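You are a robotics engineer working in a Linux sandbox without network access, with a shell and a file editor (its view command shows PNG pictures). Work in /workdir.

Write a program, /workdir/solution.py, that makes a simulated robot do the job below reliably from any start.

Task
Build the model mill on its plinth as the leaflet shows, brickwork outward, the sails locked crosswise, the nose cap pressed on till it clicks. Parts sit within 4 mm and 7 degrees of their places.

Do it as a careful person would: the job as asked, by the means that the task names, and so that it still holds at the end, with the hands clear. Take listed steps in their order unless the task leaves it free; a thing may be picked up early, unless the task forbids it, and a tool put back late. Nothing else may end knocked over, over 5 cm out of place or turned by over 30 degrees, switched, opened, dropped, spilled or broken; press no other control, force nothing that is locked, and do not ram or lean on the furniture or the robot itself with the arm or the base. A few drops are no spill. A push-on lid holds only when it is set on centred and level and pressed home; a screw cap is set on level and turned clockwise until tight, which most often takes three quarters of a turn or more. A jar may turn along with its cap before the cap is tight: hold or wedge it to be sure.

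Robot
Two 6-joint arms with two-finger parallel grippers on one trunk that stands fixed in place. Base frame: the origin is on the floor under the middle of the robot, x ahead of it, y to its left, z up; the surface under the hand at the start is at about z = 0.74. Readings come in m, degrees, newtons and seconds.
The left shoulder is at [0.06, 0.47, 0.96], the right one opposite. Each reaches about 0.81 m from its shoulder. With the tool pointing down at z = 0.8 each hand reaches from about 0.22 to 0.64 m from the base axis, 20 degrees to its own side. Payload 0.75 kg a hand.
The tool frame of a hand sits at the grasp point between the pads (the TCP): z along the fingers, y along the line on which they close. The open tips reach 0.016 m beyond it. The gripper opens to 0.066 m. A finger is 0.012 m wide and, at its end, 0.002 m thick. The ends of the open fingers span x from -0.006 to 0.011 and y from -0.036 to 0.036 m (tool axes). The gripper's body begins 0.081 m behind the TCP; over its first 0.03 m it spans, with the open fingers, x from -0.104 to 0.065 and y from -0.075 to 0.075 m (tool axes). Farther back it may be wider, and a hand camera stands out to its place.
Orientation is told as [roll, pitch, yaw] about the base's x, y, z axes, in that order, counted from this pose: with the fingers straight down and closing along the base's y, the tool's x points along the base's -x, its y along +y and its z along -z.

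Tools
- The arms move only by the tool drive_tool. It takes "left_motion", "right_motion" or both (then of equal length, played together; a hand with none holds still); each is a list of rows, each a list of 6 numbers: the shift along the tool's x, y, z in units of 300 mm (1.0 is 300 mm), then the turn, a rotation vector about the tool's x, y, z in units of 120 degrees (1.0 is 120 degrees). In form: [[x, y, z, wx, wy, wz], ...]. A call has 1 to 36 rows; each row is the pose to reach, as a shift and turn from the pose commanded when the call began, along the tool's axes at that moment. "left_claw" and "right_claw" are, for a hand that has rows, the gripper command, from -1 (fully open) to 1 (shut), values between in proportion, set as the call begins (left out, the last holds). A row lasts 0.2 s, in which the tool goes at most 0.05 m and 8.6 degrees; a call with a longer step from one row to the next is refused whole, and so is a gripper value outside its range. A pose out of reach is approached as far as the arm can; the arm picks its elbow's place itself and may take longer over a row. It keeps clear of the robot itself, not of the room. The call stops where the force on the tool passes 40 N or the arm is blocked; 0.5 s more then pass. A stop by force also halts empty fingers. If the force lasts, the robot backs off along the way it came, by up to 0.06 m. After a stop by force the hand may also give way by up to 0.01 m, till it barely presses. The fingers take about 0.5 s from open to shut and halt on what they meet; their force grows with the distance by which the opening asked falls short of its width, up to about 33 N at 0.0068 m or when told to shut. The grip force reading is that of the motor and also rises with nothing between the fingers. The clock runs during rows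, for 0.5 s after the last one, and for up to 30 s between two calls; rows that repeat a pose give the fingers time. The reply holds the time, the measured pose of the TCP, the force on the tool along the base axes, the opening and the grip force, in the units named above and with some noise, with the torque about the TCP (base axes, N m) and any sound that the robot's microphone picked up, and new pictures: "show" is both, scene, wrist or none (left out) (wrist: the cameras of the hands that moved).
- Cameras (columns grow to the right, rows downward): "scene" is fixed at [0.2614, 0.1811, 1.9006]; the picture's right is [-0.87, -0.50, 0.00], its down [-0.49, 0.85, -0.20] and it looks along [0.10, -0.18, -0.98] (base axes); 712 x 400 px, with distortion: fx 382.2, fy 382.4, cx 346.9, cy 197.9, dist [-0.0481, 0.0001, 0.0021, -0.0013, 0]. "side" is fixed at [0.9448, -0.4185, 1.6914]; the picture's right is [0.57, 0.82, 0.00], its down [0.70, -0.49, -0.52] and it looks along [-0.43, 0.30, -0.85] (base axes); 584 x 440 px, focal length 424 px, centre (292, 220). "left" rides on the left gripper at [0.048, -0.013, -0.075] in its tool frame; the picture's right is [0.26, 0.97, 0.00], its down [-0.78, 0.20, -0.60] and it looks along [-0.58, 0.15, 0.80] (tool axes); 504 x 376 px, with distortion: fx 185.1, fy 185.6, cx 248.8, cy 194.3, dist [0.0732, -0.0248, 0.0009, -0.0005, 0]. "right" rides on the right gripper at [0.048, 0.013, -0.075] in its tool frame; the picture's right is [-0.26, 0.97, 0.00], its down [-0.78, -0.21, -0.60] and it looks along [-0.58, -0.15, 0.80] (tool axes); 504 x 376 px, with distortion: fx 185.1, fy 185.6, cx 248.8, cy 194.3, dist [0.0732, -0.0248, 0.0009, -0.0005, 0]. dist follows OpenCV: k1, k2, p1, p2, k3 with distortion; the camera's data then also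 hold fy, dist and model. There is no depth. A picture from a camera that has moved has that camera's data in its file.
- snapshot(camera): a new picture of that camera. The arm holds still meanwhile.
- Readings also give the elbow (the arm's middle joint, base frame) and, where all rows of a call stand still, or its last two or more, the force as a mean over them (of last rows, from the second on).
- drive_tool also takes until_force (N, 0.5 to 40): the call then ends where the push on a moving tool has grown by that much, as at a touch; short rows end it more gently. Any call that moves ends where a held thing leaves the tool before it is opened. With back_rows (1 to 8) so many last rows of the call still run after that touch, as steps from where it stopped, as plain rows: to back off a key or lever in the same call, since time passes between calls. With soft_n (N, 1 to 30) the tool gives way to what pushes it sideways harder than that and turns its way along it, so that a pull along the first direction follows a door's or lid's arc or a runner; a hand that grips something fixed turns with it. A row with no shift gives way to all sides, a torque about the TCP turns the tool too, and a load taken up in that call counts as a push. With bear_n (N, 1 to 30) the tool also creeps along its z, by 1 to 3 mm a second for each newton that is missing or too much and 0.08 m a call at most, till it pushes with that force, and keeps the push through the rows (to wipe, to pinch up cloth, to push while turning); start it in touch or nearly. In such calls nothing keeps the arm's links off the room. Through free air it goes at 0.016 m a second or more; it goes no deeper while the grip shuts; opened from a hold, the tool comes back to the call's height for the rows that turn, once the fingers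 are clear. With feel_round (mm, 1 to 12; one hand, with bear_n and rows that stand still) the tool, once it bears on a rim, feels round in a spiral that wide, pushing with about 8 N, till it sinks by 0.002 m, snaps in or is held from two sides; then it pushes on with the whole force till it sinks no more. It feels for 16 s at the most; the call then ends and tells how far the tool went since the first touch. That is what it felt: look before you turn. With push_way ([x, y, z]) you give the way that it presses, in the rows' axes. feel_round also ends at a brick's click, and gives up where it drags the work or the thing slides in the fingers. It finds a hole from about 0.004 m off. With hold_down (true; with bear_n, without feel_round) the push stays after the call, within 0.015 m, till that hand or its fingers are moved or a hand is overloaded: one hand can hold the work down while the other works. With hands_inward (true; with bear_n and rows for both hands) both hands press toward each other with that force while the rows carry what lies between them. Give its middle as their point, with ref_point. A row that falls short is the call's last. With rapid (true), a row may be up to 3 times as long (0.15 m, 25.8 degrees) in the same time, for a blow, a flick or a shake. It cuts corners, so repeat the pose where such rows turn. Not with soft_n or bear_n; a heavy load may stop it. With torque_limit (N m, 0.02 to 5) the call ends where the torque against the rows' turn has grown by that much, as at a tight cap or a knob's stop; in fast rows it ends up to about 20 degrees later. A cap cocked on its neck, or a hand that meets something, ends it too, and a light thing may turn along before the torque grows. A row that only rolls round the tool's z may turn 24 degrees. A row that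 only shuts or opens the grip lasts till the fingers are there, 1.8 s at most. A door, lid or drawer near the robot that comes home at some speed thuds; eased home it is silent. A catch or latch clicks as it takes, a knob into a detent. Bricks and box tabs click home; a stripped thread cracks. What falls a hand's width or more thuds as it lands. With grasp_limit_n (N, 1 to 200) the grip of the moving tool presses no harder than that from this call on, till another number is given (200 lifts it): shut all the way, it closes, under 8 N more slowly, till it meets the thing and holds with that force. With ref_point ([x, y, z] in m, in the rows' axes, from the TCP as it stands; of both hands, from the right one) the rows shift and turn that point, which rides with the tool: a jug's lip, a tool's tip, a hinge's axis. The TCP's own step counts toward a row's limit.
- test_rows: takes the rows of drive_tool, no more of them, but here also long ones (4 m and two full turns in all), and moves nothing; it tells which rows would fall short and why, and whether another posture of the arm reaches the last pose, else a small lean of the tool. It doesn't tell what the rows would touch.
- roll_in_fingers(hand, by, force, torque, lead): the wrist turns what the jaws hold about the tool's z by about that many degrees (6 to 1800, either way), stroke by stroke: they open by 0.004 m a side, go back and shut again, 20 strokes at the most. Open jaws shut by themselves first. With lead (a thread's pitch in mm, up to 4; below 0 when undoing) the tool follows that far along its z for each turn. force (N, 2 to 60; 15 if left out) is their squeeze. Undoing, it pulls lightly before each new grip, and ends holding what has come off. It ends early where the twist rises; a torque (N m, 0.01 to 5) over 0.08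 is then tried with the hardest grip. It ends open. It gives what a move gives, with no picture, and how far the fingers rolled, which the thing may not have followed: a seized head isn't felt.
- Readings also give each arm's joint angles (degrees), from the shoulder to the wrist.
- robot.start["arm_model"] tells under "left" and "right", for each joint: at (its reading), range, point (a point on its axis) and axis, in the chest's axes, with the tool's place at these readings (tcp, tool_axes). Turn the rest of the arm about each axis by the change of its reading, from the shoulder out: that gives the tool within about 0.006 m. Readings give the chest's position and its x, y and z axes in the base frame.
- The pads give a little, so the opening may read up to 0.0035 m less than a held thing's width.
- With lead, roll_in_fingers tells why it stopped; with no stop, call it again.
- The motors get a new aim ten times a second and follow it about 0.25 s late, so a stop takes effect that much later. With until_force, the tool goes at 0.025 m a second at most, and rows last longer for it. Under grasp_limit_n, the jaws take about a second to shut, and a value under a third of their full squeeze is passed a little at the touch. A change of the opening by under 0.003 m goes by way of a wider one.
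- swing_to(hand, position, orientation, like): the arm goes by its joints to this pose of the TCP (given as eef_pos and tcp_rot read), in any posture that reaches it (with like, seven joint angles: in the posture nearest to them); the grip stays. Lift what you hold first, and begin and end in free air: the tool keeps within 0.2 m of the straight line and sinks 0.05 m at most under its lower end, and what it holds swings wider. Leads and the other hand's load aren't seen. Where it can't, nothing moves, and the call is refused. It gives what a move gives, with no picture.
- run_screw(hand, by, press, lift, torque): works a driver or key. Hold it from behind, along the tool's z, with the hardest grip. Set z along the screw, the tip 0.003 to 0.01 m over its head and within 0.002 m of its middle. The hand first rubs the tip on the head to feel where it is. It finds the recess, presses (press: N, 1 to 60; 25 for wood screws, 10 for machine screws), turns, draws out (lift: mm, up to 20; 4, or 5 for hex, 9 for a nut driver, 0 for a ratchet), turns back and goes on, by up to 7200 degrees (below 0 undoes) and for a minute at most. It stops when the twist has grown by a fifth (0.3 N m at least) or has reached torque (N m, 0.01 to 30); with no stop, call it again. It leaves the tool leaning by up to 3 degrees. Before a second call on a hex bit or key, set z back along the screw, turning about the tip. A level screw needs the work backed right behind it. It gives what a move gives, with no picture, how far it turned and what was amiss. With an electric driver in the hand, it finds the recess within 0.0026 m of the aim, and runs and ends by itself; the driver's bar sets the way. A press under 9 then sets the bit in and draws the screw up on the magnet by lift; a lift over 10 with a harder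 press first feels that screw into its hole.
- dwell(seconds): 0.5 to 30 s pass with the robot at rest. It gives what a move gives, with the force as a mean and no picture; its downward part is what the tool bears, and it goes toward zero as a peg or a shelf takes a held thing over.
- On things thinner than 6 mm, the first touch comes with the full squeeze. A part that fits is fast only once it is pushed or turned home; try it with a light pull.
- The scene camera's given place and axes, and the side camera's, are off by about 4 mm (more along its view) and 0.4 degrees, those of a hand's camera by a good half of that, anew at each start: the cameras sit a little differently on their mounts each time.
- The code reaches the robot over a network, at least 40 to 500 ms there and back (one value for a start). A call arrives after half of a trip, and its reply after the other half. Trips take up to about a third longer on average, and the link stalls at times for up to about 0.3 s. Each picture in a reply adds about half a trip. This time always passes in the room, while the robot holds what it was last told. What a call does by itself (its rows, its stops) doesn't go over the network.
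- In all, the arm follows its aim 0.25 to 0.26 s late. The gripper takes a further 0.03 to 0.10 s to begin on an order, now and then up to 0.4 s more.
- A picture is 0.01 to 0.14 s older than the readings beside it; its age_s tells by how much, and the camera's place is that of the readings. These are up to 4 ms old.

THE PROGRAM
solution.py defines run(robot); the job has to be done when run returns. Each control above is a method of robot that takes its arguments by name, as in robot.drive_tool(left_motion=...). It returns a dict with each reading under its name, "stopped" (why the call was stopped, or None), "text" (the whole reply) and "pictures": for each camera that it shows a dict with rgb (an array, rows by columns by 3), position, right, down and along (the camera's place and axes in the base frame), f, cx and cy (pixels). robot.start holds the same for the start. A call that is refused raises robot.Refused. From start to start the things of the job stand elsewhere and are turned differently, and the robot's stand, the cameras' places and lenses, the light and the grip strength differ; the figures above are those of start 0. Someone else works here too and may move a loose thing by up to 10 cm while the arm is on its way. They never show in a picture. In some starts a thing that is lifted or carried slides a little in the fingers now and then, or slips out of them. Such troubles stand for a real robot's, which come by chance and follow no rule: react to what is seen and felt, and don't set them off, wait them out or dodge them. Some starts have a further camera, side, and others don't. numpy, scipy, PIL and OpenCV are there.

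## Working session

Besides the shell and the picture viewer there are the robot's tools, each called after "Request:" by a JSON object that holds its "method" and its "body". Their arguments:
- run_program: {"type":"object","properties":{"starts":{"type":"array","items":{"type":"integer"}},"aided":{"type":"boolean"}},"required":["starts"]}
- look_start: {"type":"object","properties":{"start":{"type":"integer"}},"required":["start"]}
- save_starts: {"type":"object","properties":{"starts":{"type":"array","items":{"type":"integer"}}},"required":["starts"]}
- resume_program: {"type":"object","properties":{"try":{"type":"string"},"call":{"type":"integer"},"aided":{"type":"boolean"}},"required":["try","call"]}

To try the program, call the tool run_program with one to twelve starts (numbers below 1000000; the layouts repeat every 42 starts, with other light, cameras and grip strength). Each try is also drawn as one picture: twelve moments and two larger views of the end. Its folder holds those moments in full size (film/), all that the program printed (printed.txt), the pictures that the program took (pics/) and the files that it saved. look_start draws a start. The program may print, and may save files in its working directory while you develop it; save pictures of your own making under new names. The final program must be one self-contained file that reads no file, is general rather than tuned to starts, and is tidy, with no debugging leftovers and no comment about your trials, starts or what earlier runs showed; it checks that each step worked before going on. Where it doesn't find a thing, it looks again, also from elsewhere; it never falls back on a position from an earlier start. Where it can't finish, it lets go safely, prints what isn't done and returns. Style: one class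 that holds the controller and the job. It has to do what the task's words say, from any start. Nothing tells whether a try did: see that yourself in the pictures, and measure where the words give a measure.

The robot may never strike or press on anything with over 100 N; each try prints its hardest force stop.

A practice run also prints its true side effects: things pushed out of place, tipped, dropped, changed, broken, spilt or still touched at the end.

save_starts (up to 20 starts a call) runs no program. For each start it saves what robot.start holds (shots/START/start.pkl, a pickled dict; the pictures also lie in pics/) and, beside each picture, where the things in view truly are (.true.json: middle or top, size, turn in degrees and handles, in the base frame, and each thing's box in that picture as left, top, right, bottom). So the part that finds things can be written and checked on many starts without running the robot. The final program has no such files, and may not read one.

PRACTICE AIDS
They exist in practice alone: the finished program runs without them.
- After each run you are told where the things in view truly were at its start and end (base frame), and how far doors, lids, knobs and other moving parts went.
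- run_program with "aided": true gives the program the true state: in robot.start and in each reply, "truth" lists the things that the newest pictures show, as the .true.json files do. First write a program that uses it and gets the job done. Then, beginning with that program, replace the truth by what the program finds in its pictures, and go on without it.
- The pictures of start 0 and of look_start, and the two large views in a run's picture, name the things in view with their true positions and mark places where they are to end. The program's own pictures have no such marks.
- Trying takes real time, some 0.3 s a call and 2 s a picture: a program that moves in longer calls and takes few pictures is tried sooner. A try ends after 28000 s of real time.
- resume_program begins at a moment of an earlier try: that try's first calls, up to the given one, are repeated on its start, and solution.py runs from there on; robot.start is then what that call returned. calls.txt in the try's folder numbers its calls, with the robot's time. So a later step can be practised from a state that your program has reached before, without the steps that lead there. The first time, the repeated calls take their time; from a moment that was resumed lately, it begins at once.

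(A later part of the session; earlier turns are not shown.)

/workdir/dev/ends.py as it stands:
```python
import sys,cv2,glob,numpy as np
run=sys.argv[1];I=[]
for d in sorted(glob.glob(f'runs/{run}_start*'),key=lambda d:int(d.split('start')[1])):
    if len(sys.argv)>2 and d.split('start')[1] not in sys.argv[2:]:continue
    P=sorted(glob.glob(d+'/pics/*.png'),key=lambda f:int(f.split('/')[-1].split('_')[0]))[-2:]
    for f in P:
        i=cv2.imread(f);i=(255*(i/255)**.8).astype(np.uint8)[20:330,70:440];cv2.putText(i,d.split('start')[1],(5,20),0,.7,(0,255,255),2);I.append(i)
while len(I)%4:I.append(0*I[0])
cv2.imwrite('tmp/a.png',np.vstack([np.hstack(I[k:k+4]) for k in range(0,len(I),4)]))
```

Request:
{"method": "run_program", "body": {"starts": [5868,5723,4699,7369,3540,5654,3712,3478,1695,9313,3676,9463]}}

```text
start 5868: the program ran to its end; ended at 2523 s after 1278 calls; force stops 0; side effects: none; picture: runs/034_start5868/film.png
truly, at the start (base frame, m): door wall middle [0.42, 0.265, 0.782], turned -30.0 degrees; window wall middle [0.42, 0.165, 0.782], turned -30.0 degrees; window wall middle [0.42, 0.215, 0.782], turned -30.0 degrees; window wall middle [0.42, 0.315, 0.782], turned -30.0 degrees; doorstep block middle [0.495, 0.271, 0.763], turned 150.0 degrees; gallery deck middle [0.627, 0.336, 0.768], turned 44.0 degrees; gallery railing middle [0.43, -0.255, 0.768], turned 0.0 degrees; gallery railing middle [0.43, -0.3, 0.768], turned 0.0 degrees; gallery railing middle [0.43, -0.345, 0.768], turned 0.0 degrees; gallery railing middle [0.43, -0.39, 0.768], turned 0.0 degrees; wide storey middle [0.64, 0.16, 0.778], turned -90.0 degrees; medium storey middle [0.518, -0.46, 0.767], turned -13.0 degrees; narrow storey middle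 [0.554, 0.132, 0.778], turned 119.0 degrees; mill head middle [0.559, -0.15, 0.767], turned -90.0 degrees; mill roof middle [0.66, 0.06, 0.771], turned 0.0 degrees; mill fantail middle [0.66, -0.045, 0.775], turned -90.0 degrees
truly, at the end (base frame, m): door wall middle [0.495, -0.005, 0.786], turned -90.0 degrees; window wall middle [0.535, -0.044, 0.786], turned 0.0 degrees; window wall middle [0.534, 0.034, 0.786], turned -180.0 degrees; doorstep block middle [0.477, -0.005, 0.768], turned -90.0 degrees; gallery deck middle [0.535, -0.006, 0.826], turned 0.0 degrees; gallery railing middle [0.594, -0.006, 0.833], turned 90.0 degrees; gallery railing middle [0.476, -0.006, 0.833], turned -90.0 degrees; gallery railing middle [0.535, -0.065, 0.833], turned 180.0 degrees; gallery railing middle [0.535, 0.053, 0.833], turned 0.0 degrees; wide storey middle [0.535, -0.006, 0.852], turned -90.0 degrees; medium storey middle [0.535, -0.006, 0.889], turned -90.0 degrees; narrow storey middle [0.535, -0.005, 0.926], turned -180.0 degrees; mill head middle [0.528, -0.006, 0.952], turned -90.0 degrees; mill roof middle [0.534, -0.005, 0.976], turned -90.0 degrees; mill fantail middle [0.588, -0.005, 0.972], turned 0.0 degrees; thrust bead middle [0.5, -0.006, 0.957], turned 90.0 degrees
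Trying again: the right railing is not where the hand is.
Trying again: the back railing has swung in the fingers.
Trying again: the fingers missed the right railing.
Trying again: the fingers missed the right railing.
Trying again: the right railing is not where the hand is.
Trying again: the fingers missed the right railing.
Trying again: the fingers missed the right railing.
Trying again: the right railing is not where the hand is.
Trying again: the medium storey left the right hand.
Trying again: the roof left the left hand.
The mill is built.

start 5723: the program ran to its end; ended at 1742 s after 1031 calls; force stops 0; side effects: none; picture: runs/034_start5723/film.png
truly, at the start (base frame, m): door wall middle [0.37, 0.265, 0.782], turned -30.0 degrees; window wall middle [0.37, 0.165, 0.782], turned -30.0 degrees; window wall middle [0.37, 0.215, 0.782], turned -30.0 degrees; window wall middle [0.37, 0.315, 0.782], turned -30.0 degrees; doorstep block middle [0.399, 0.404, 0.762], turned -99.0 degrees; gallery deck middle [0.559, 0.351, 0.768], turned -107.0 degrees; gallery railing middle [0.38, -0.255, 0.768], turned 0.0 degrees; gallery railing middle [0.38, -0.3, 0.768], turned 0.0 degrees; gallery railing middle [0.38, -0.345, 0.768], turned 0.0 degrees; gallery railing middle [0.38, -0.39, 0.768], turned 0.0 degrees; wide storey middle [0.568, 0.212, 0.778], turned -21.0 degrees; medium storey middle [0.567, -0.221, 0.778], turned -99.0 degrees; narrow storey middle [0.472, 0.209, 0.778], turned -56.0 degrees; mill head middle [0.509, -0.15, 0.767], turned -90.0 degrees; mill roof middle [0.61, 0.06, 0.771], turned 0.0 degrees; mill fantail middle [0.61, -0.045, 0.775], turned -90.0 degrees
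truly, at the end (base frame, m): door wall middle [0.446, -0.005, 0.786], turned -90.0 degrees; window wall middle [0.524, -0.005, 0.786], turned 90.0 degrees; window wall middle [0.485, -0.044, 0.786], turned 0.0 degrees; window wall middle [0.485, 0.035, 0.786], turned 180.0 degrees; doorstep block middle [0.427, -0.004, 0.768], turned -90.0 degrees; gallery deck middle [0.485, -0.004, 0.826], turned -90.0 degrees; gallery railing middle [0.486, 0.055, 0.833], turned 0.0 degrees; gallery railing middle [0.544, -0.004, 0.833], turned -90.0 degrees; gallery railing middle [0.427, -0.003, 0.833], turned -90.0 degrees; gallery railing middle [0.485, -0.063, 0.833], turned 180.0 degrees; wide storey middle [0.486, -0.004, 0.852], turned -1.0 degrees; medium storey middle [0.485, -0.003, 0.889], turned -2.0 degrees; narrow storey middle [0.486, -0.003, 0.926], turned -1.0 degrees; mill head middle [0.479, -0.003, 0.952], turned -90.0 degrees; mill roof middle [0.485, -0.003, 0.976], turned 90.0 degrees; mill fantail middle [0.539, -0.003, 0.972], turned 180.0 degrees
The mill is built.

start 4699: the program ran to its end; ended at 2013 s after 1192 calls; force stops 0; side effects: none; picture: runs/034_start4699/film.png
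truly, at the start (base frame, m): door wall middle [0.42, 0.265, 0.782], turned -30.0 degrees; window wall middle [0.42, 0.165, 0.782], turned -30.0 degrees; window wall middle [0.42, 0.215, 0.782], turned -30.0 degrees; window wall middle [0.42, 0.315, 0.782], turned -30.0 degrees; doorstep block middle [0.373, 0.451, 0.752], turned 22.0 degrees; gallery deck middle [0.596, 0.341, 0.768], turned 66.0 degrees; gallery railing middle [0.43, -0.255, 0.768], turned 0.0 degrees; gallery railing middle [0.43, -0.3, 0.768], turned 0.0 degrees; gallery railing middle [0.43, -0.345, 0.768], turned 0.0 degrees; gallery railing middle [0.43, -0.39, 0.768], turned 0.0 degrees; wide storey middle [0.585, 0.145, 0.778], turned -139.0 degrees; medium storey middle [0.417, -0.089, 0.778], turned -11.0 degrees; narrow storey middle [0.495, 0.179, 0.778], turned -16.0 degrees; mill head middle [0.559, -0.15, 0.767], turned -90.0 degrees; mill roof middle [0.653, 0.015, 0.771], turned -83.0 degrees; mill fantail middle [0.66, -0.045, 0.775], turned -90.0 degrees
truly, at the end (base frame, m): door wall middle [0.496, -0.005, 0.786], turned -90.0 degrees; window wall middle [0.535, -0.044, 0.786], turned 0.0 degrees; window wall middle [0.535, 0.035, 0.786], turned 180.0 degrees; window wall middle [0.575, -0.005, 0.787], turned 90.0 degrees; doorstep block middle [0.477, -0.004, 0.768], turned -90.0 degrees; gallery deck middle [0.537, -0.005, 0.826], turned 0.0 degrees; gallery railing middle [0.478, -0.005, 0.833], turned -90.0 degrees; gallery railing middle [0.537, -0.064, 0.833], turned 180.0 degrees; gallery railing middle [0.537, 0.054, 0.833], turned 0.0 degrees; gallery railing middle [0.596, -0.005, 0.833], turned -90.0 degrees; wide storey middle [0.537, -0.005, 0.852],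 turned -90.0 degrees; medium storey middle [0.537, -0.005, 0.889], turned 1.0 degrees; narrow storey middle [0.537, -0.005, 0.926], turned 91.0 degrees; mill head middle [0.531, -0.005, 0.952], turned -90.0 degrees; mill roof middle [0.537, -0.005, 0.976], turned -90.0 degrees; mill fantail middle [0.591, -0.006, 0.973], turned 179.0 degrees
Trying again: the door wall does not sit in its place.
The mill is built.

start 7369: the program ran to its end; ended at 2096 s after 1041 calls; force stops 0; side effects: none; picture: runs/034_start7369/film.png
truly, at the start (base frame, m): door wall middle [0.32, 0.265, 0.782], turned -30.0 degrees; window wall middle [0.32, 0.165, 0.782], turned -30.0 degrees; window wall middle [0.32, 0.215, 0.782], turned -30.0 degrees; window wall middle [0.32, 0.315, 0.782], turned -30.0 degrees; doorstep block middle [0.295, 0.447, 0.752], turned 65.0 degrees; gallery deck middle [0.484, 0.326, 0.768], turned -71.0 degrees; gallery railing middle [0.33, -0.255, 0.768], turned 0.0 degrees; gallery railing middle [0.33, -0.3, 0.768], turned 0.0 degrees; gallery railing middle [0.33, -0.345, 0.768], turned 0.0 degrees; gallery railing middle [0.33, -0.39, 0.768], turned 0.0 degrees; wide storey middle [0.535, 0.127, 0.778], turned -27.0 degrees; medium storey middle [0.304, -0.485, 0.767], turned 14.0 degrees; narrow storey middle [0.261, 0.376, 0.778], turned -15.0 degrees; mill head middle [0.459, -0.15, 0.767], turned -90.0 degrees; mill roof middle [0.277, 0.095, 0.77], turned -114.0 degrees; mill fantail middle [0.56, -0.045, 0.775], turned -90.0 degrees
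truly, at the end (base frame, m): door wall middle [0.396, -0.005, 0.786], turned -90.0 degrees; window wall middle [0.435, -0.044, 0.786], turned 0.0 degrees; window wall middle [0.435, 0.034, 0.786], turned 180.0 degrees; window wall middle [0.475, -0.005, 0.787], turned 90.0 degrees; doorstep block middle [0.377, -0.005, 0.768], turned -89.0 degrees; gallery deck middle [0.437, -0.004, 0.826], turned 0.0 degrees; gallery railing middle [0.377, -0.004, 0.833], turned -90.0 degrees; gallery railing middle [0.437, -0.063, 0.833], turned -180.0 degrees; gallery railing middle [0.437, 0.054, 0.833], turned -180.0 degrees; gallery railing middle [0.495, -0.004, 0.833], turned -90.0 degrees; wide storey middle [0.437, -0.004, 0.852], turned -90.0 degrees; medium storey middle [0.437, -0.005, 0.889], turned -90.0 degrees; narrow storey middle [0.436, -0.004, 0.926], turned 90.0 degrees; mill head middle [0.43, -0.004, 0.952], turned -90.0 degrees; mill roof middle [0.436, -0.004, 0.976], turned -90.0 degrees; mill fantail middle [0.49, -0.004, 0.973], turned 180.0 degrees
The mill is built.

start 3540: the program ran to its end; ended at 2043 s after 1238 calls; force stops 0; side effects: none; picture: runs/034_start3540/film.png
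truly, at the start (base frame, m): door wall middle [0.42, 0.265, 0.782], turned -30.0 degrees; window wall middle [0.42, 0.165, 0.782], turned -30.0 degrees; window wall middle [0.42, 0.215, 0.782], turned -30.0 degrees; window wall middle [0.42, 0.315, 0.782], turned -30.0 degrees; doorstep block middle [0.442, 0.445, 0.754], turned -126.0 degrees; gallery deck middle [0.682, 0.317, 0.768], turned 124.0 degrees; gallery railing middle [0.43, -0.255, 0.768], turned 0.0 degrees; gallery railing middle [0.43, -0.3, 0.768], turned 0.0 degrees; gallery railing middle [0.43, -0.345, 0.768], turned 0.0 degrees; gallery railing middle [0.43, -0.39, 0.768], turned 0.0 degrees; wide storey middle [0.566, 0.132, 0.778], turned 139.0 degrees; medium storey middle [0.431, -0.189, 0.778], turned 25.0 degrees; narrow storey middle [0.389, 0.102, 0.778], turned 110.0 degrees; mill head middle [0.559, -0.15, 0.767], turned -90.0 degrees; mill roof middle [0.382, -0.034, 0.77], turned 177.0 degrees; mill fantail middle [0.66, -0.045, 0.775], turned -90.0 degrees
truly, at the end (base frame, m): door wall middle [0.496, -0.005, 0.787], turned -90.0 degrees; window wall middle [0.535, 0.035, 0.786], turned -180.0 degrees; window wall middle [0.574, -0.004, 0.786], turned 90.0 degrees; window wall middle [0.535, -0.044, 0.786], turned 1.0 degrees; doorstep block middle [0.477, -0.005, 0.768], turned -89.0 degrees; gallery deck middle [0.536, -0.004, 0.826], turned 90.0 degrees; gallery railing middle [0.477, -0.004, 0.833], turned -90.0 degrees; gallery railing middle [0.536, -0.063, 0.833], turned -180.0 degrees; gallery railing middle [0.536, 0.055, 0.833], turned 0.0 degrees; gallery railing middle [0.595, -0.004, 0.833], turned -90.0 degrees; wide storey middle [0.536, -0.004, 0.852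], turned -180.0 degrees; medium storey middle [0.536, -0.003, 0.889], turned -90.0 degrees; narrow storey middle [0.536, -0.003, 0.926], turned 0.0 degrees; mill head middle [0.529, -0.003, 0.952], turned -90.0 degrees; mill roof middle [0.536, -0.003, 0.976], turned 90.0 degrees; mill fantail middle [0.59, -0.003, 0.972], turned 179.0 degrees
The mill is built.

start 5654: the program ran to its end; ended at 2215 s after 1286 calls; force stops 0; side effects: none; picture: runs/034_start5654/film.png
truly, at the start (base frame, m): door wall middle [0.42, 0.265, 0.782], turned -30.0 degrees; window wall middle [0.42, 0.165, 0.782], turned -30.0 degrees; window wall middle [0.42, 0.215, 0.782], turned -30.0 degrees; window wall middle [0.42, 0.315, 0.782], turned -30.0 degrees; doorstep block middle [0.363, 0.443, 0.752], turned 51.0 degrees; gallery deck middle [0.645, 0.314, 0.768], turned 98.0 degrees; gallery railing middle [0.43, -0.255, 0.768], turned 0.0 degrees; gallery railing middle [0.43, -0.3, 0.768], turned 0.0 degrees; gallery railing middle [0.43, -0.345, 0.768], turned 0.0 degrees; gallery railing middle [0.43, -0.39, 0.768], turned 0.0 degrees; wide storey middle [0.616, 0.159, 0.778], turned 89.0 degrees; medium storey middle [0.485, -0.211, 0.778], turned 175.0 degrees; narrow storey middle [0.405, -0.065, 0.778], turned 81.0 degrees; mill head middle [0.559, -0.15, 0.767], turned -90.0 degrees; mill roof middle [0.66, 0.06, 0.771], turned 0.0 degrees; mill fantail middle [0.66, -0.045, 0.775], turned -90.0 degrees
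truly, at the end (base frame, m): door wall middle [0.496, -0.005, 0.786], turned -90.0 degrees; window wall middle [0.535, 0.034, 0.786], turned 180.0 degrees; window wall middle [0.574, -0.005, 0.786], turned 90.0 degrees; window wall middle [0.535, -0.044, 0.786], turned 0.0 degrees; doorstep block middle [0.477, -0.005, 0.768], turned -90.0 degrees; gallery deck middle [0.536, -0.006, 0.826], turned 90.0 degrees; gallery railing middle [0.477, -0.006, 0.833], turned 90.0 degrees; gallery railing middle [0.536, -0.065, 0.833], turned 180.0 degrees; gallery railing middle [0.536, 0.053, 0.833], turned 0.0 degrees; gallery railing middle [0.595, -0.006, 0.833], turned 90.0 degrees; wide storey middle [0.536, -0.006, 0.852], turned 90.0 degrees; medium storey middle [0.536, -0.006, 0.889], turned 90.0 degrees; narrow storey middle [0.537, -0.006, 0.926], turned 90.0 degrees; mill head middle [0.53, -0.006, 0.952], turned -90.0 degrees; mill roof middle [0.537, -0.006, 0.976], turned 90.0 degrees; mill fantail middle [0.591, -0.006, 0.972], turned -180.0 degrees
Trying again: the left arm does not reach that far.
The mill is built.

start 3712: the program ran to its end; ended at 1820 s after 1060 calls; force stops 0; side effects: none; picture: runs/034_start3712/film.png
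truly, at the start (base frame, m): door wall middle [0.37, 0.265, 0.782], turned -30.0 degrees; window wall middle [0.37, 0.165, 0.782], turned -30.0 degrees; window wall middle [0.37, 0.215, 0.782], turned -30.0 degrees; window wall middle [0.37, 0.315, 0.782], turned -30.0 degrees; doorstep block middle [0.451, 0.362, 0.763], turned -46.0 degrees; gallery deck middle [0.569, 0.311, 0.768], turned -178.0 degrees; gallery railing middle [0.38, -0.255, 0.768], turned 0.0 degrees; gallery railing middle [0.38, -0.3, 0.768], turned 0.0 degrees; gallery railing middle [0.38, -0.345, 0.768], turned 0.0 degrees; gallery railing middle [0.38, -0.39, 0.768], turned 0.0 degrees; wide storey middle [0.59, 0.16, 0.778], turned -90.0 degrees; medium storey middle [0.308, -0.16, 0.778], turned 108.0 degrees; narrow storey middle [0.456, 0.447, 0.767], turned 178.0 degrees; mill head middle [0.509, -0.15, 0.767], turned -90.0 degrees; mill roof middle [0.61, 0.06, 0.771], turned 0.0 degrees; mill fantail middle [0.61, -0.045, 0.775], turned -90.0 degrees
truly, at the end (base frame, m): door wall middle [0.446, -0.005, 0.786], turned -90.0 degrees; window wall middle [0.485, 0.034, 0.786], turned -180.0 degrees; window wall middle [0.485, -0.044, 0.786], turned 0.0 degrees; window wall middle [0.525, -0.005, 0.787], turned 90.0 degrees; doorstep block middle [0.428, -0.005, 0.768], turned -90.0 degrees; gallery deck middle [0.488, -0.004, 0.826], turned -180.0 degrees; gallery railing middle [0.547, -0.004, 0.833], turned 90.0 degrees; gallery railing middle [0.429, -0.004, 0.833], turned -90.0 degrees; gallery railing middle [0.488, 0.055, 0.833], turned -180.0 degrees; gallery railing middle [0.488, -0.063, 0.833], turned 180.0 degrees; wide storey middle [0.488, -0.004, 0.853],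 turned 180.0 degrees; medium storey middle [0.488, -0.004, 0.89], turned -90.0 degrees; narrow storey middle [0.488, -0.004, 0.926], turned 0.0 degrees; mill head middle [0.481, -0.003, 0.952], turned -89.0 degrees; mill roof middle [0.488, -0.003, 0.976], turned -89.0 degrees; mill fantail middle [0.542, -0.002, 0.973], turned -179.0 degrees
Trying again: the light sail does not go home.
The mill is built.

start 3478: the program ran to its end; ended at 1906 s after 1213 calls; force stops 0; side effects: none; picture: runs/034_start3478/film.png
truly, at the start (base frame, m): door wall middle [0.37, 0.315, 0.782], turned -30.0 degrees; window wall middle [0.37, 0.215, 0.782], turned -30.0 degrees; window wall middle [0.37, 0.265, 0.782], turned -30.0 degrees; window wall middle [0.37, 0.365, 0.782], turned -30.0 degrees; doorstep block middle [0.474, 0.353, 0.763], turned 166.0 degrees; gallery deck middle [0.608, 0.365, 0.768], turned -161.0 degrees; gallery railing middle [0.38, -0.205, 0.768], turned 0.0 degrees; gallery railing middle [0.38, -0.25, 0.768], turned 0.0 degrees; gallery railing middle [0.38, -0.295, 0.768], turned 0.0 degrees; gallery railing middle [0.38, -0.34, 0.768], turned 0.0 degrees; wide storey middle [0.616, 0.203, 0.778], turned -92.0 degrees; medium storey middle [0.363, 0.029, 0.778], turned 93.0 degrees; narrow storey middle [0.465, 0.166, 0.778], turned 174.0 degrees; mill head middle [0.509, -0.1, 0.767], turned -90.0 degrees; mill roof middle [0.447, 0.288, 0.77], turned 154.0 degrees; mill fantail middle [0.61, 0.005, 0.775], turned -90.0 degrees
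truly, at the end (base frame, m): door wall middle [0.446, 0.045, 0.786], turned -90.0 degrees; window wall middle [0.486, 0.006, 0.786], turned 0.0 degrees; window wall middle [0.485, 0.085, 0.786], turned 180.0 degrees; window wall middle [0.525, 0.045, 0.786], turned 90.0 degrees; doorstep block middle [0.428, 0.045, 0.768], turned -90.0 degrees; gallery deck middle [0.486, 0.046, 0.826], turned 179.0 degrees; gallery railing middle [0.487, 0.104, 0.833], turned -1.0 degrees; gallery railing middle [0.427, 0.046, 0.833], turned -91.0 degrees; gallery railing middle [0.486, -0.013, 0.833], turned 179.0 degrees; gallery railing middle [0.545, 0.045, 0.833], turned -91.0 degrees; wide storey middle [0.487, 0.045, 0.852], turned -91.0 degrees; medium storey middle [0.486, 0.046, 0.889], turned 90.0 degrees; narrow storey middle [0.486, 0.046, 0.926], turned -90.0 degrees; mill head middle [0.48, 0.045, 0.952], turned -90.0 degrees; mill roof middle [0.486, 0.046, 0.976], turned 90.0 degrees; mill fantail middle [0.54, 0.046, 0.973], turned -180.0 degrees
Trying again: the door wall has swung in the fingers.
Trying again: the left railing does not go in.
Trying again: the left railing does not go in.
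The mill is built.

start 1695: the program ran to its end; ended at 1789 s after 1047 calls; force stops 0; side effects: none; picture: runs/034_start1695/film.png
truly, at the start (base frame, m): door wall middle [0.37, 0.265, 0.782], turned -30.0 degrees; window wall middle [0.37, 0.165, 0.782], turned -30.0 degrees; window wall middle [0.37, 0.215, 0.782], turned -30.0 degrees; window wall middle [0.37, 0.315, 0.782], turned -30.0 degrees; doorstep block middle [0.445, 0.317, 0.763], turned 126.0 degrees; gallery deck middle [0.55, 0.295, 0.768], turned -90.0 degrees; gallery railing middle [0.38, -0.255, 0.768], turned 0.0 degrees; gallery railing middle [0.38, -0.3, 0.768], turned 0.0 degrees; gallery railing middle [0.38, -0.345, 0.768], turned 0.0 degrees; gallery railing middle [0.38, -0.39, 0.768], turned 0.0 degrees; wide storey middle [0.465, 0.414, 0.778], turned -86.0 degrees; medium storey middle [0.323, -0.159, 0.778], turned 140.0 degrees; narrow storey middle [0.367, 0.062, 0.778], turned 164.0 degrees; mill head middle [0.509, -0.15, 0.767], turned -90.0 degrees; mill roof middle [0.597, 0.16, 0.77], turned -30.0 degrees; mill fantail middle [0.61, -0.045, 0.775], turned -90.0 degrees
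truly, at the end (base frame, m): window wall middle [0.485, -0.044, 0.786], turned 0.0 degrees; window wall middle [0.485, 0.034, 0.786], turned -180.0 degrees; doorstep block middle [0.427, -0.006, 0.768], turned -90.0 degrees; gallery deck middle [0.485, -0.005, 0.826], turned -180.0 degrees; gallery railing middle [0.544, -0.005, 0.833], turned 90.0 degrees; gallery railing middle [0.485, 0.054, 0.833], turned 0.0 degrees; gallery railing middle [0.426, -0.005, 0.833], turned -90.0 degrees; gallery railing middle [0.486, -0.064, 0.833], turned -180.0 degrees; wide storey middle [0.485, -0.005, 0.852], turned 89.0 degrees; medium storey middle [0.485, -0.005, 0.889], turned 89.0 degrees; narrow storey middle [0.485, -0.005, 0.926], turned -90.0 degrees; mill head middle [0.479, -0.005, 0.952], turned -89.0 degrees; mill roof middle [0.485, -0.004, 0.976], turned -89.0 degrees; mill fantail middle [0.539, -0.004, 0.972], turned -180.0 degrees; thrust bead middle [0.451, -0.005, 0.957], turned -89.0 degrees; brown sail stock middle [0.434, -0.005, 0.957], turned -91.0 degrees
Trying again: the light sail does not go home.
The mill is built.

start 9313: the program ran to its end; ended at 1793 s after 966 calls; force stops 0; side effects: none; picture: runs/034_start9313/film.png
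truly, at the start (base frame, m): door wall middle [0.37, 0.265, 0.782], turned -30.0 degrees; window wall middle [0.37, 0.165, 0.782], turned -30.0 degrees; window wall middle [0.37, 0.215, 0.782], turned -30.0 degrees; window wall middle [0.37, 0.315, 0.782], turned -30.0 degrees; doorstep block middle [0.276, 0.163, 0.751], turned 129.0 degrees; gallery deck middle [0.592, 0.355, 0.768], turned -133.0 degrees; gallery railing middle [0.38, -0.255, 0.768], turned 0.0 degrees; gallery railing middle [0.38, -0.3, 0.768], turned 0.0 degrees; gallery railing middle [0.38, -0.345, 0.768], turned 0.0 degrees; gallery railing middle [0.38, -0.39, 0.768], turned 0.0 degrees; wide storey middle [0.613, 0.19, 0.778], turned 166.0 degrees; medium storey middle [0.329, -0.176, 0.778], turned 93.0 degrees; narrow storey middle [0.488, 0.131, 0.778], turned -116.0 degrees; mill head middle [0.509, -0.15, 0.767], turned -90.0 degrees; mill roof middle [0.61, 0.06, 0.771], turned 0.0 degrees; mill fantail middle [0.61, -0.045, 0.775], turned -90.0 degrees
truly, at the end (base frame, m): door wall middle [0.444, -0.004, 0.786], turned -89.0 degrees; window wall middle [0.483, -0.043, 0.786], turned 1.0 degrees; doorstep block middle [0.425, -0.004, 0.768], turned -90.0 degrees; gallery deck middle [0.484, -0.004, 0.826], turned -180.0 degrees; gallery railing middle [0.543, -0.004, 0.833], turned 90.0 degrees; gallery railing middle [0.484, 0.055, 0.833], turned -179.0 degrees; gallery railing middle [0.425, -0.004, 0.833], turned -90.0 degrees; gallery railing middle [0.485, -0.063, 0.833], turned -180.0 degrees; wide storey middle [0.485, -0.004, 0.852], turned 90.0 degrees; medium storey middle [0.484, -0.004, 0.889], turned 0.0 degrees; narrow storey middle [0.484, -0.004, 0.926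], turned -89.0 degrees; mill head middle [0.477, -0.005, 0.952], turned -89.0 degrees; mill roof middle [0.483, -0.005, 0.976], turned 91.0 degrees; mill fantail middle [0.538, -0.003, 0.973], turned -179.0 degrees; thrust bead middle [0.45, -0.005, 0.957], turned -89.0 degrees; brown sail stock middle [0.433, -0.006, 0.957], turned -91.0 degrees
Trying again: the door wall does not sit in its place.
Trying again: the fantail left the right hand.
The mill is built.

start 3676: the program ran to its end; ended at 2310 s after 1213 calls; force stops 0; side effects: none; picture: runs/034_start3676/film.png
truly, at the start (base frame, m): door wall middle [0.42, 0.265, 0.782], turned -30.0 degrees; window wall middle [0.42, 0.165, 0.782], turned -30.0 degrees; window wall middle [0.42, 0.215, 0.782], turned -30.0 degrees; window wall middle [0.42, 0.315, 0.782], turned -30.0 degrees; doorstep block middle [0.497, 0.398, 0.763], turned 11.0 degrees; gallery deck middle [0.701, 0.31, 0.767], turned -86.0 degrees; gallery railing middle [0.43, -0.255, 0.768], turned 0.0 degrees; gallery railing middle [0.43, -0.3, 0.768], turned 0.0 degrees; gallery railing middle [0.43, -0.345, 0.768], turned 0.0 degrees; gallery railing middle [0.43, -0.39, 0.768], turned 0.0 degrees; wide storey middle [0.525, 0.258, 0.778], turned 82.0 degrees; medium storey middle [0.371, -0.076, 0.778], turned 82.0 degrees; narrow storey middle [0.567, 0.128, 0.778], turned 165.0 degrees; mill head middle [0.559, -0.15, 0.767], turned -90.0 degrees; mill roof middle [0.66, 0.06, 0.771], turned 0.0 degrees; mill fantail middle [0.66, -0.045, 0.775], turned -90.0 degrees
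truly, at the end (base frame, m): door wall middle [0.496, -0.006, 0.786], turned -90.0 degrees; window wall middle [0.535, 0.034, 0.786], turned -180.0 degrees; window wall middle [0.575, -0.005, 0.787], turned 90.0 degrees; window wall middle [0.535, -0.045, 0.786], turned 0.0 degrees; doorstep block middle [0.478, -0.006, 0.768], turned -90.0 degrees; gallery deck middle [0.537, -0.006, 0.826], turned -180.0 degrees; gallery railing middle [0.478, -0.006, 0.833], turned -90.0 degrees; gallery railing middle [0.537, -0.065, 0.833], turned -180.0 degrees; gallery railing middle [0.537, 0.053, 0.833], turned 0.0 degrees; gallery railing middle [0.595, -0.006, 0.833], turned -90.0 degrees; wide storey middle [0.537, -0.006, 0.852], turned -90.0 degrees; medium storey middle [0.537, -0.006, 0.889], turned 91.0 degrees; narrow storey middle [0.536, -0.006, 0.926], turned 91.0 degrees; mill head middle [0.529, -0.006, 0.952], turned -90.0 degrees; mill roof middle [0.536, -0.006, 0.976], turned 90.0 degrees; mill fantail middle [0.59, -0.006, 0.973], turned 0.0 degrees
Trying again: the door wall has swung in the fingers.
The mill is built.

start 9463: the program ran to its end; ended at 1824 s after 989 calls; force stops 0; side effects: tm nose on the floor; picture: runs/034_start9463/film.png
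truly, at the start (base frame, m): door wall middle [0.42, 0.265, 0.782], turned -30.0 degrees; window wall middle [0.42, 0.165, 0.782], turned -30.0 degrees; window wall middle [0.42, 0.215, 0.782], turned -30.0 degrees; window wall middle [0.42, 0.315, 0.782], turned -30.0 degrees; doorstep block middle [0.449, 0.402, 0.763], turned -5.0 degrees; gallery deck middle [0.629, 0.323, 0.768], turned -128.0 degrees; gallery railing middle [0.43, -0.255, 0.768], turned 0.0 degrees; gallery railing middle [0.43, -0.3, 0.768], turned 0.0 degrees; gallery railing middle [0.43, -0.345, 0.768], turned 0.0 degrees; gallery railing middle [0.43, -0.39, 0.768], turned 0.0 degrees; wide storey middle [0.64, 0.16, 0.778], turned -90.0 degrees; medium storey middle [0.39, -0.018, 0.778], turned 38.0 degrees; narrow storey middle [0.441, 0.457, 0.767], turned 170.0 degrees; mill head middle [0.559, -0.15, 0.767], turned -90.0 degrees; mill roof middle [0.66, 0.06, 0.771], turned 0.0 degrees; mill fantail middle [0.66, -0.045, 0.775], turned -90.0 degrees
truly, at the end (base frame, m): window wall middle [0.534, -0.044, 0.786], turned 0.0 degrees; doorstep block middle [0.476, -0.005, 0.768], turned -91.0 degrees; gallery deck middle [0.534, -0.004, 0.826], turned 90.0 degrees; gallery railing middle [0.475, -0.004, 0.833], turned -90.0 degrees; gallery railing middle [0.534, -0.063, 0.833], turned 180.0 degrees; gallery railing middle [0.534, 0.055, 0.833], turned 0.0 degrees; gallery railing middle [0.593, -0.004, 0.833], turned -90.0 degrees; wide storey middle [0.534, -0.004, 0.852], turned 180.0 degrees; medium storey middle [0.534, -0.003, 0.889], turned 90.0 degrees; narrow storey middle [0.534, -0.003, 0.926], turned 0.0 degrees; mill head middle [0.528, -0.003, 0.952], turned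 -90.0 degrees; mill roof middle [0.659, 0.059, 0.771], turned 0.0 degrees; mill fantail middle [0.703, -0.069, 0.749], turned -175.0 degrees; thrust bead middle [0.368, 0.046, 0.757], turned -177.0 degrees; brown sail stock middle [0.709, -0.364, 0.751], turned -96.0 degrees; pale sail stock middle [0.553, -0.31, 0.773], turned -90.0 degrees
Trying again: the fingers missed the fantail.
Trying again: the fantail left the right hand.
Trying again: stopped in row 1 (right hand): the held thing left the tool; the commanded pose is now the measured one.
Trying again: the medium storey left the right hand.
Trying again: no grasp was found for the fantail.
Trying again: no grasp was found for the fantail.
Trying again: no grasp was found for the fantail.
Trying again: no grasp was found for the fantail.
Trying again: no grasp was found for the fantail.
Trying again: no grasp was found for the fantail.
Trying again: no grasp was found for the fantail.
Trying again: no grasp was found for the fantail.
Trying again: no grasp was found for the fantail.
Trying again: no grasp was found for the fantail.
Not done: the fantail, the roof, the ring, the dark sail, the light sail, the nose cap, truing the tower.
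```

```bash
cd /workdir && python3 dev/ends.py 034 && ls runs | tail -15
```

```text
031_start198
032_start198
033_start198
034_start1695
034_start3478
034_start3540
034_start3676
034_start3712
034_start4699
034_start5654
034_start5723
034_start5868
034_start7369
034_start9313
034_start9463
```

```bash
cd /workdir && cat runs/034_start9463/printed.txt | head -100; ls runs/034_start9463; wc -l src/*.py
```

```text
Trying again: the fingers missed the fantail.
Trying again: the fantail left the right hand.
Trying again: stopped in row 1 (right hand): the held thing left the tool; the commanded pose is now the measured one.
Trying again: the medium storey left the right hand.
Trying again: no grasp was found for the fantail.
Trying again: no grasp was found for the fantail.
Trying again: no grasp was found for the fantail.
Trying again: no grasp was found for the fantail.
Trying again: no grasp was found for the fantail.
Trying again: no grasp was found for the fantail.
Trying again: no grasp was found for the fantail.
Trying again: no grasp was found for the fantail.
Trying again: no grasp was found for the fantail.
Trying again: no grasp was found for the fantail.
Not done: the fantail, the roof, the ring, the dark sail, the light sail, the nose cap, truing the tower.
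calls.txt
film
film.png
pics
printed.txt
solution.py
   302 src/a_geometry.py
   198 src/b_models.py
   217 src/c_pictures.py
   226 src/d_arm.py
   283 src/e_estimate.py
   231 src/f_motion.py
   250 src/g_search.py
   186 src/h_plan.py
   256 src/i_handling.py
   342 src/j_job.py
     4 src/z_end.py
  2495 total
```

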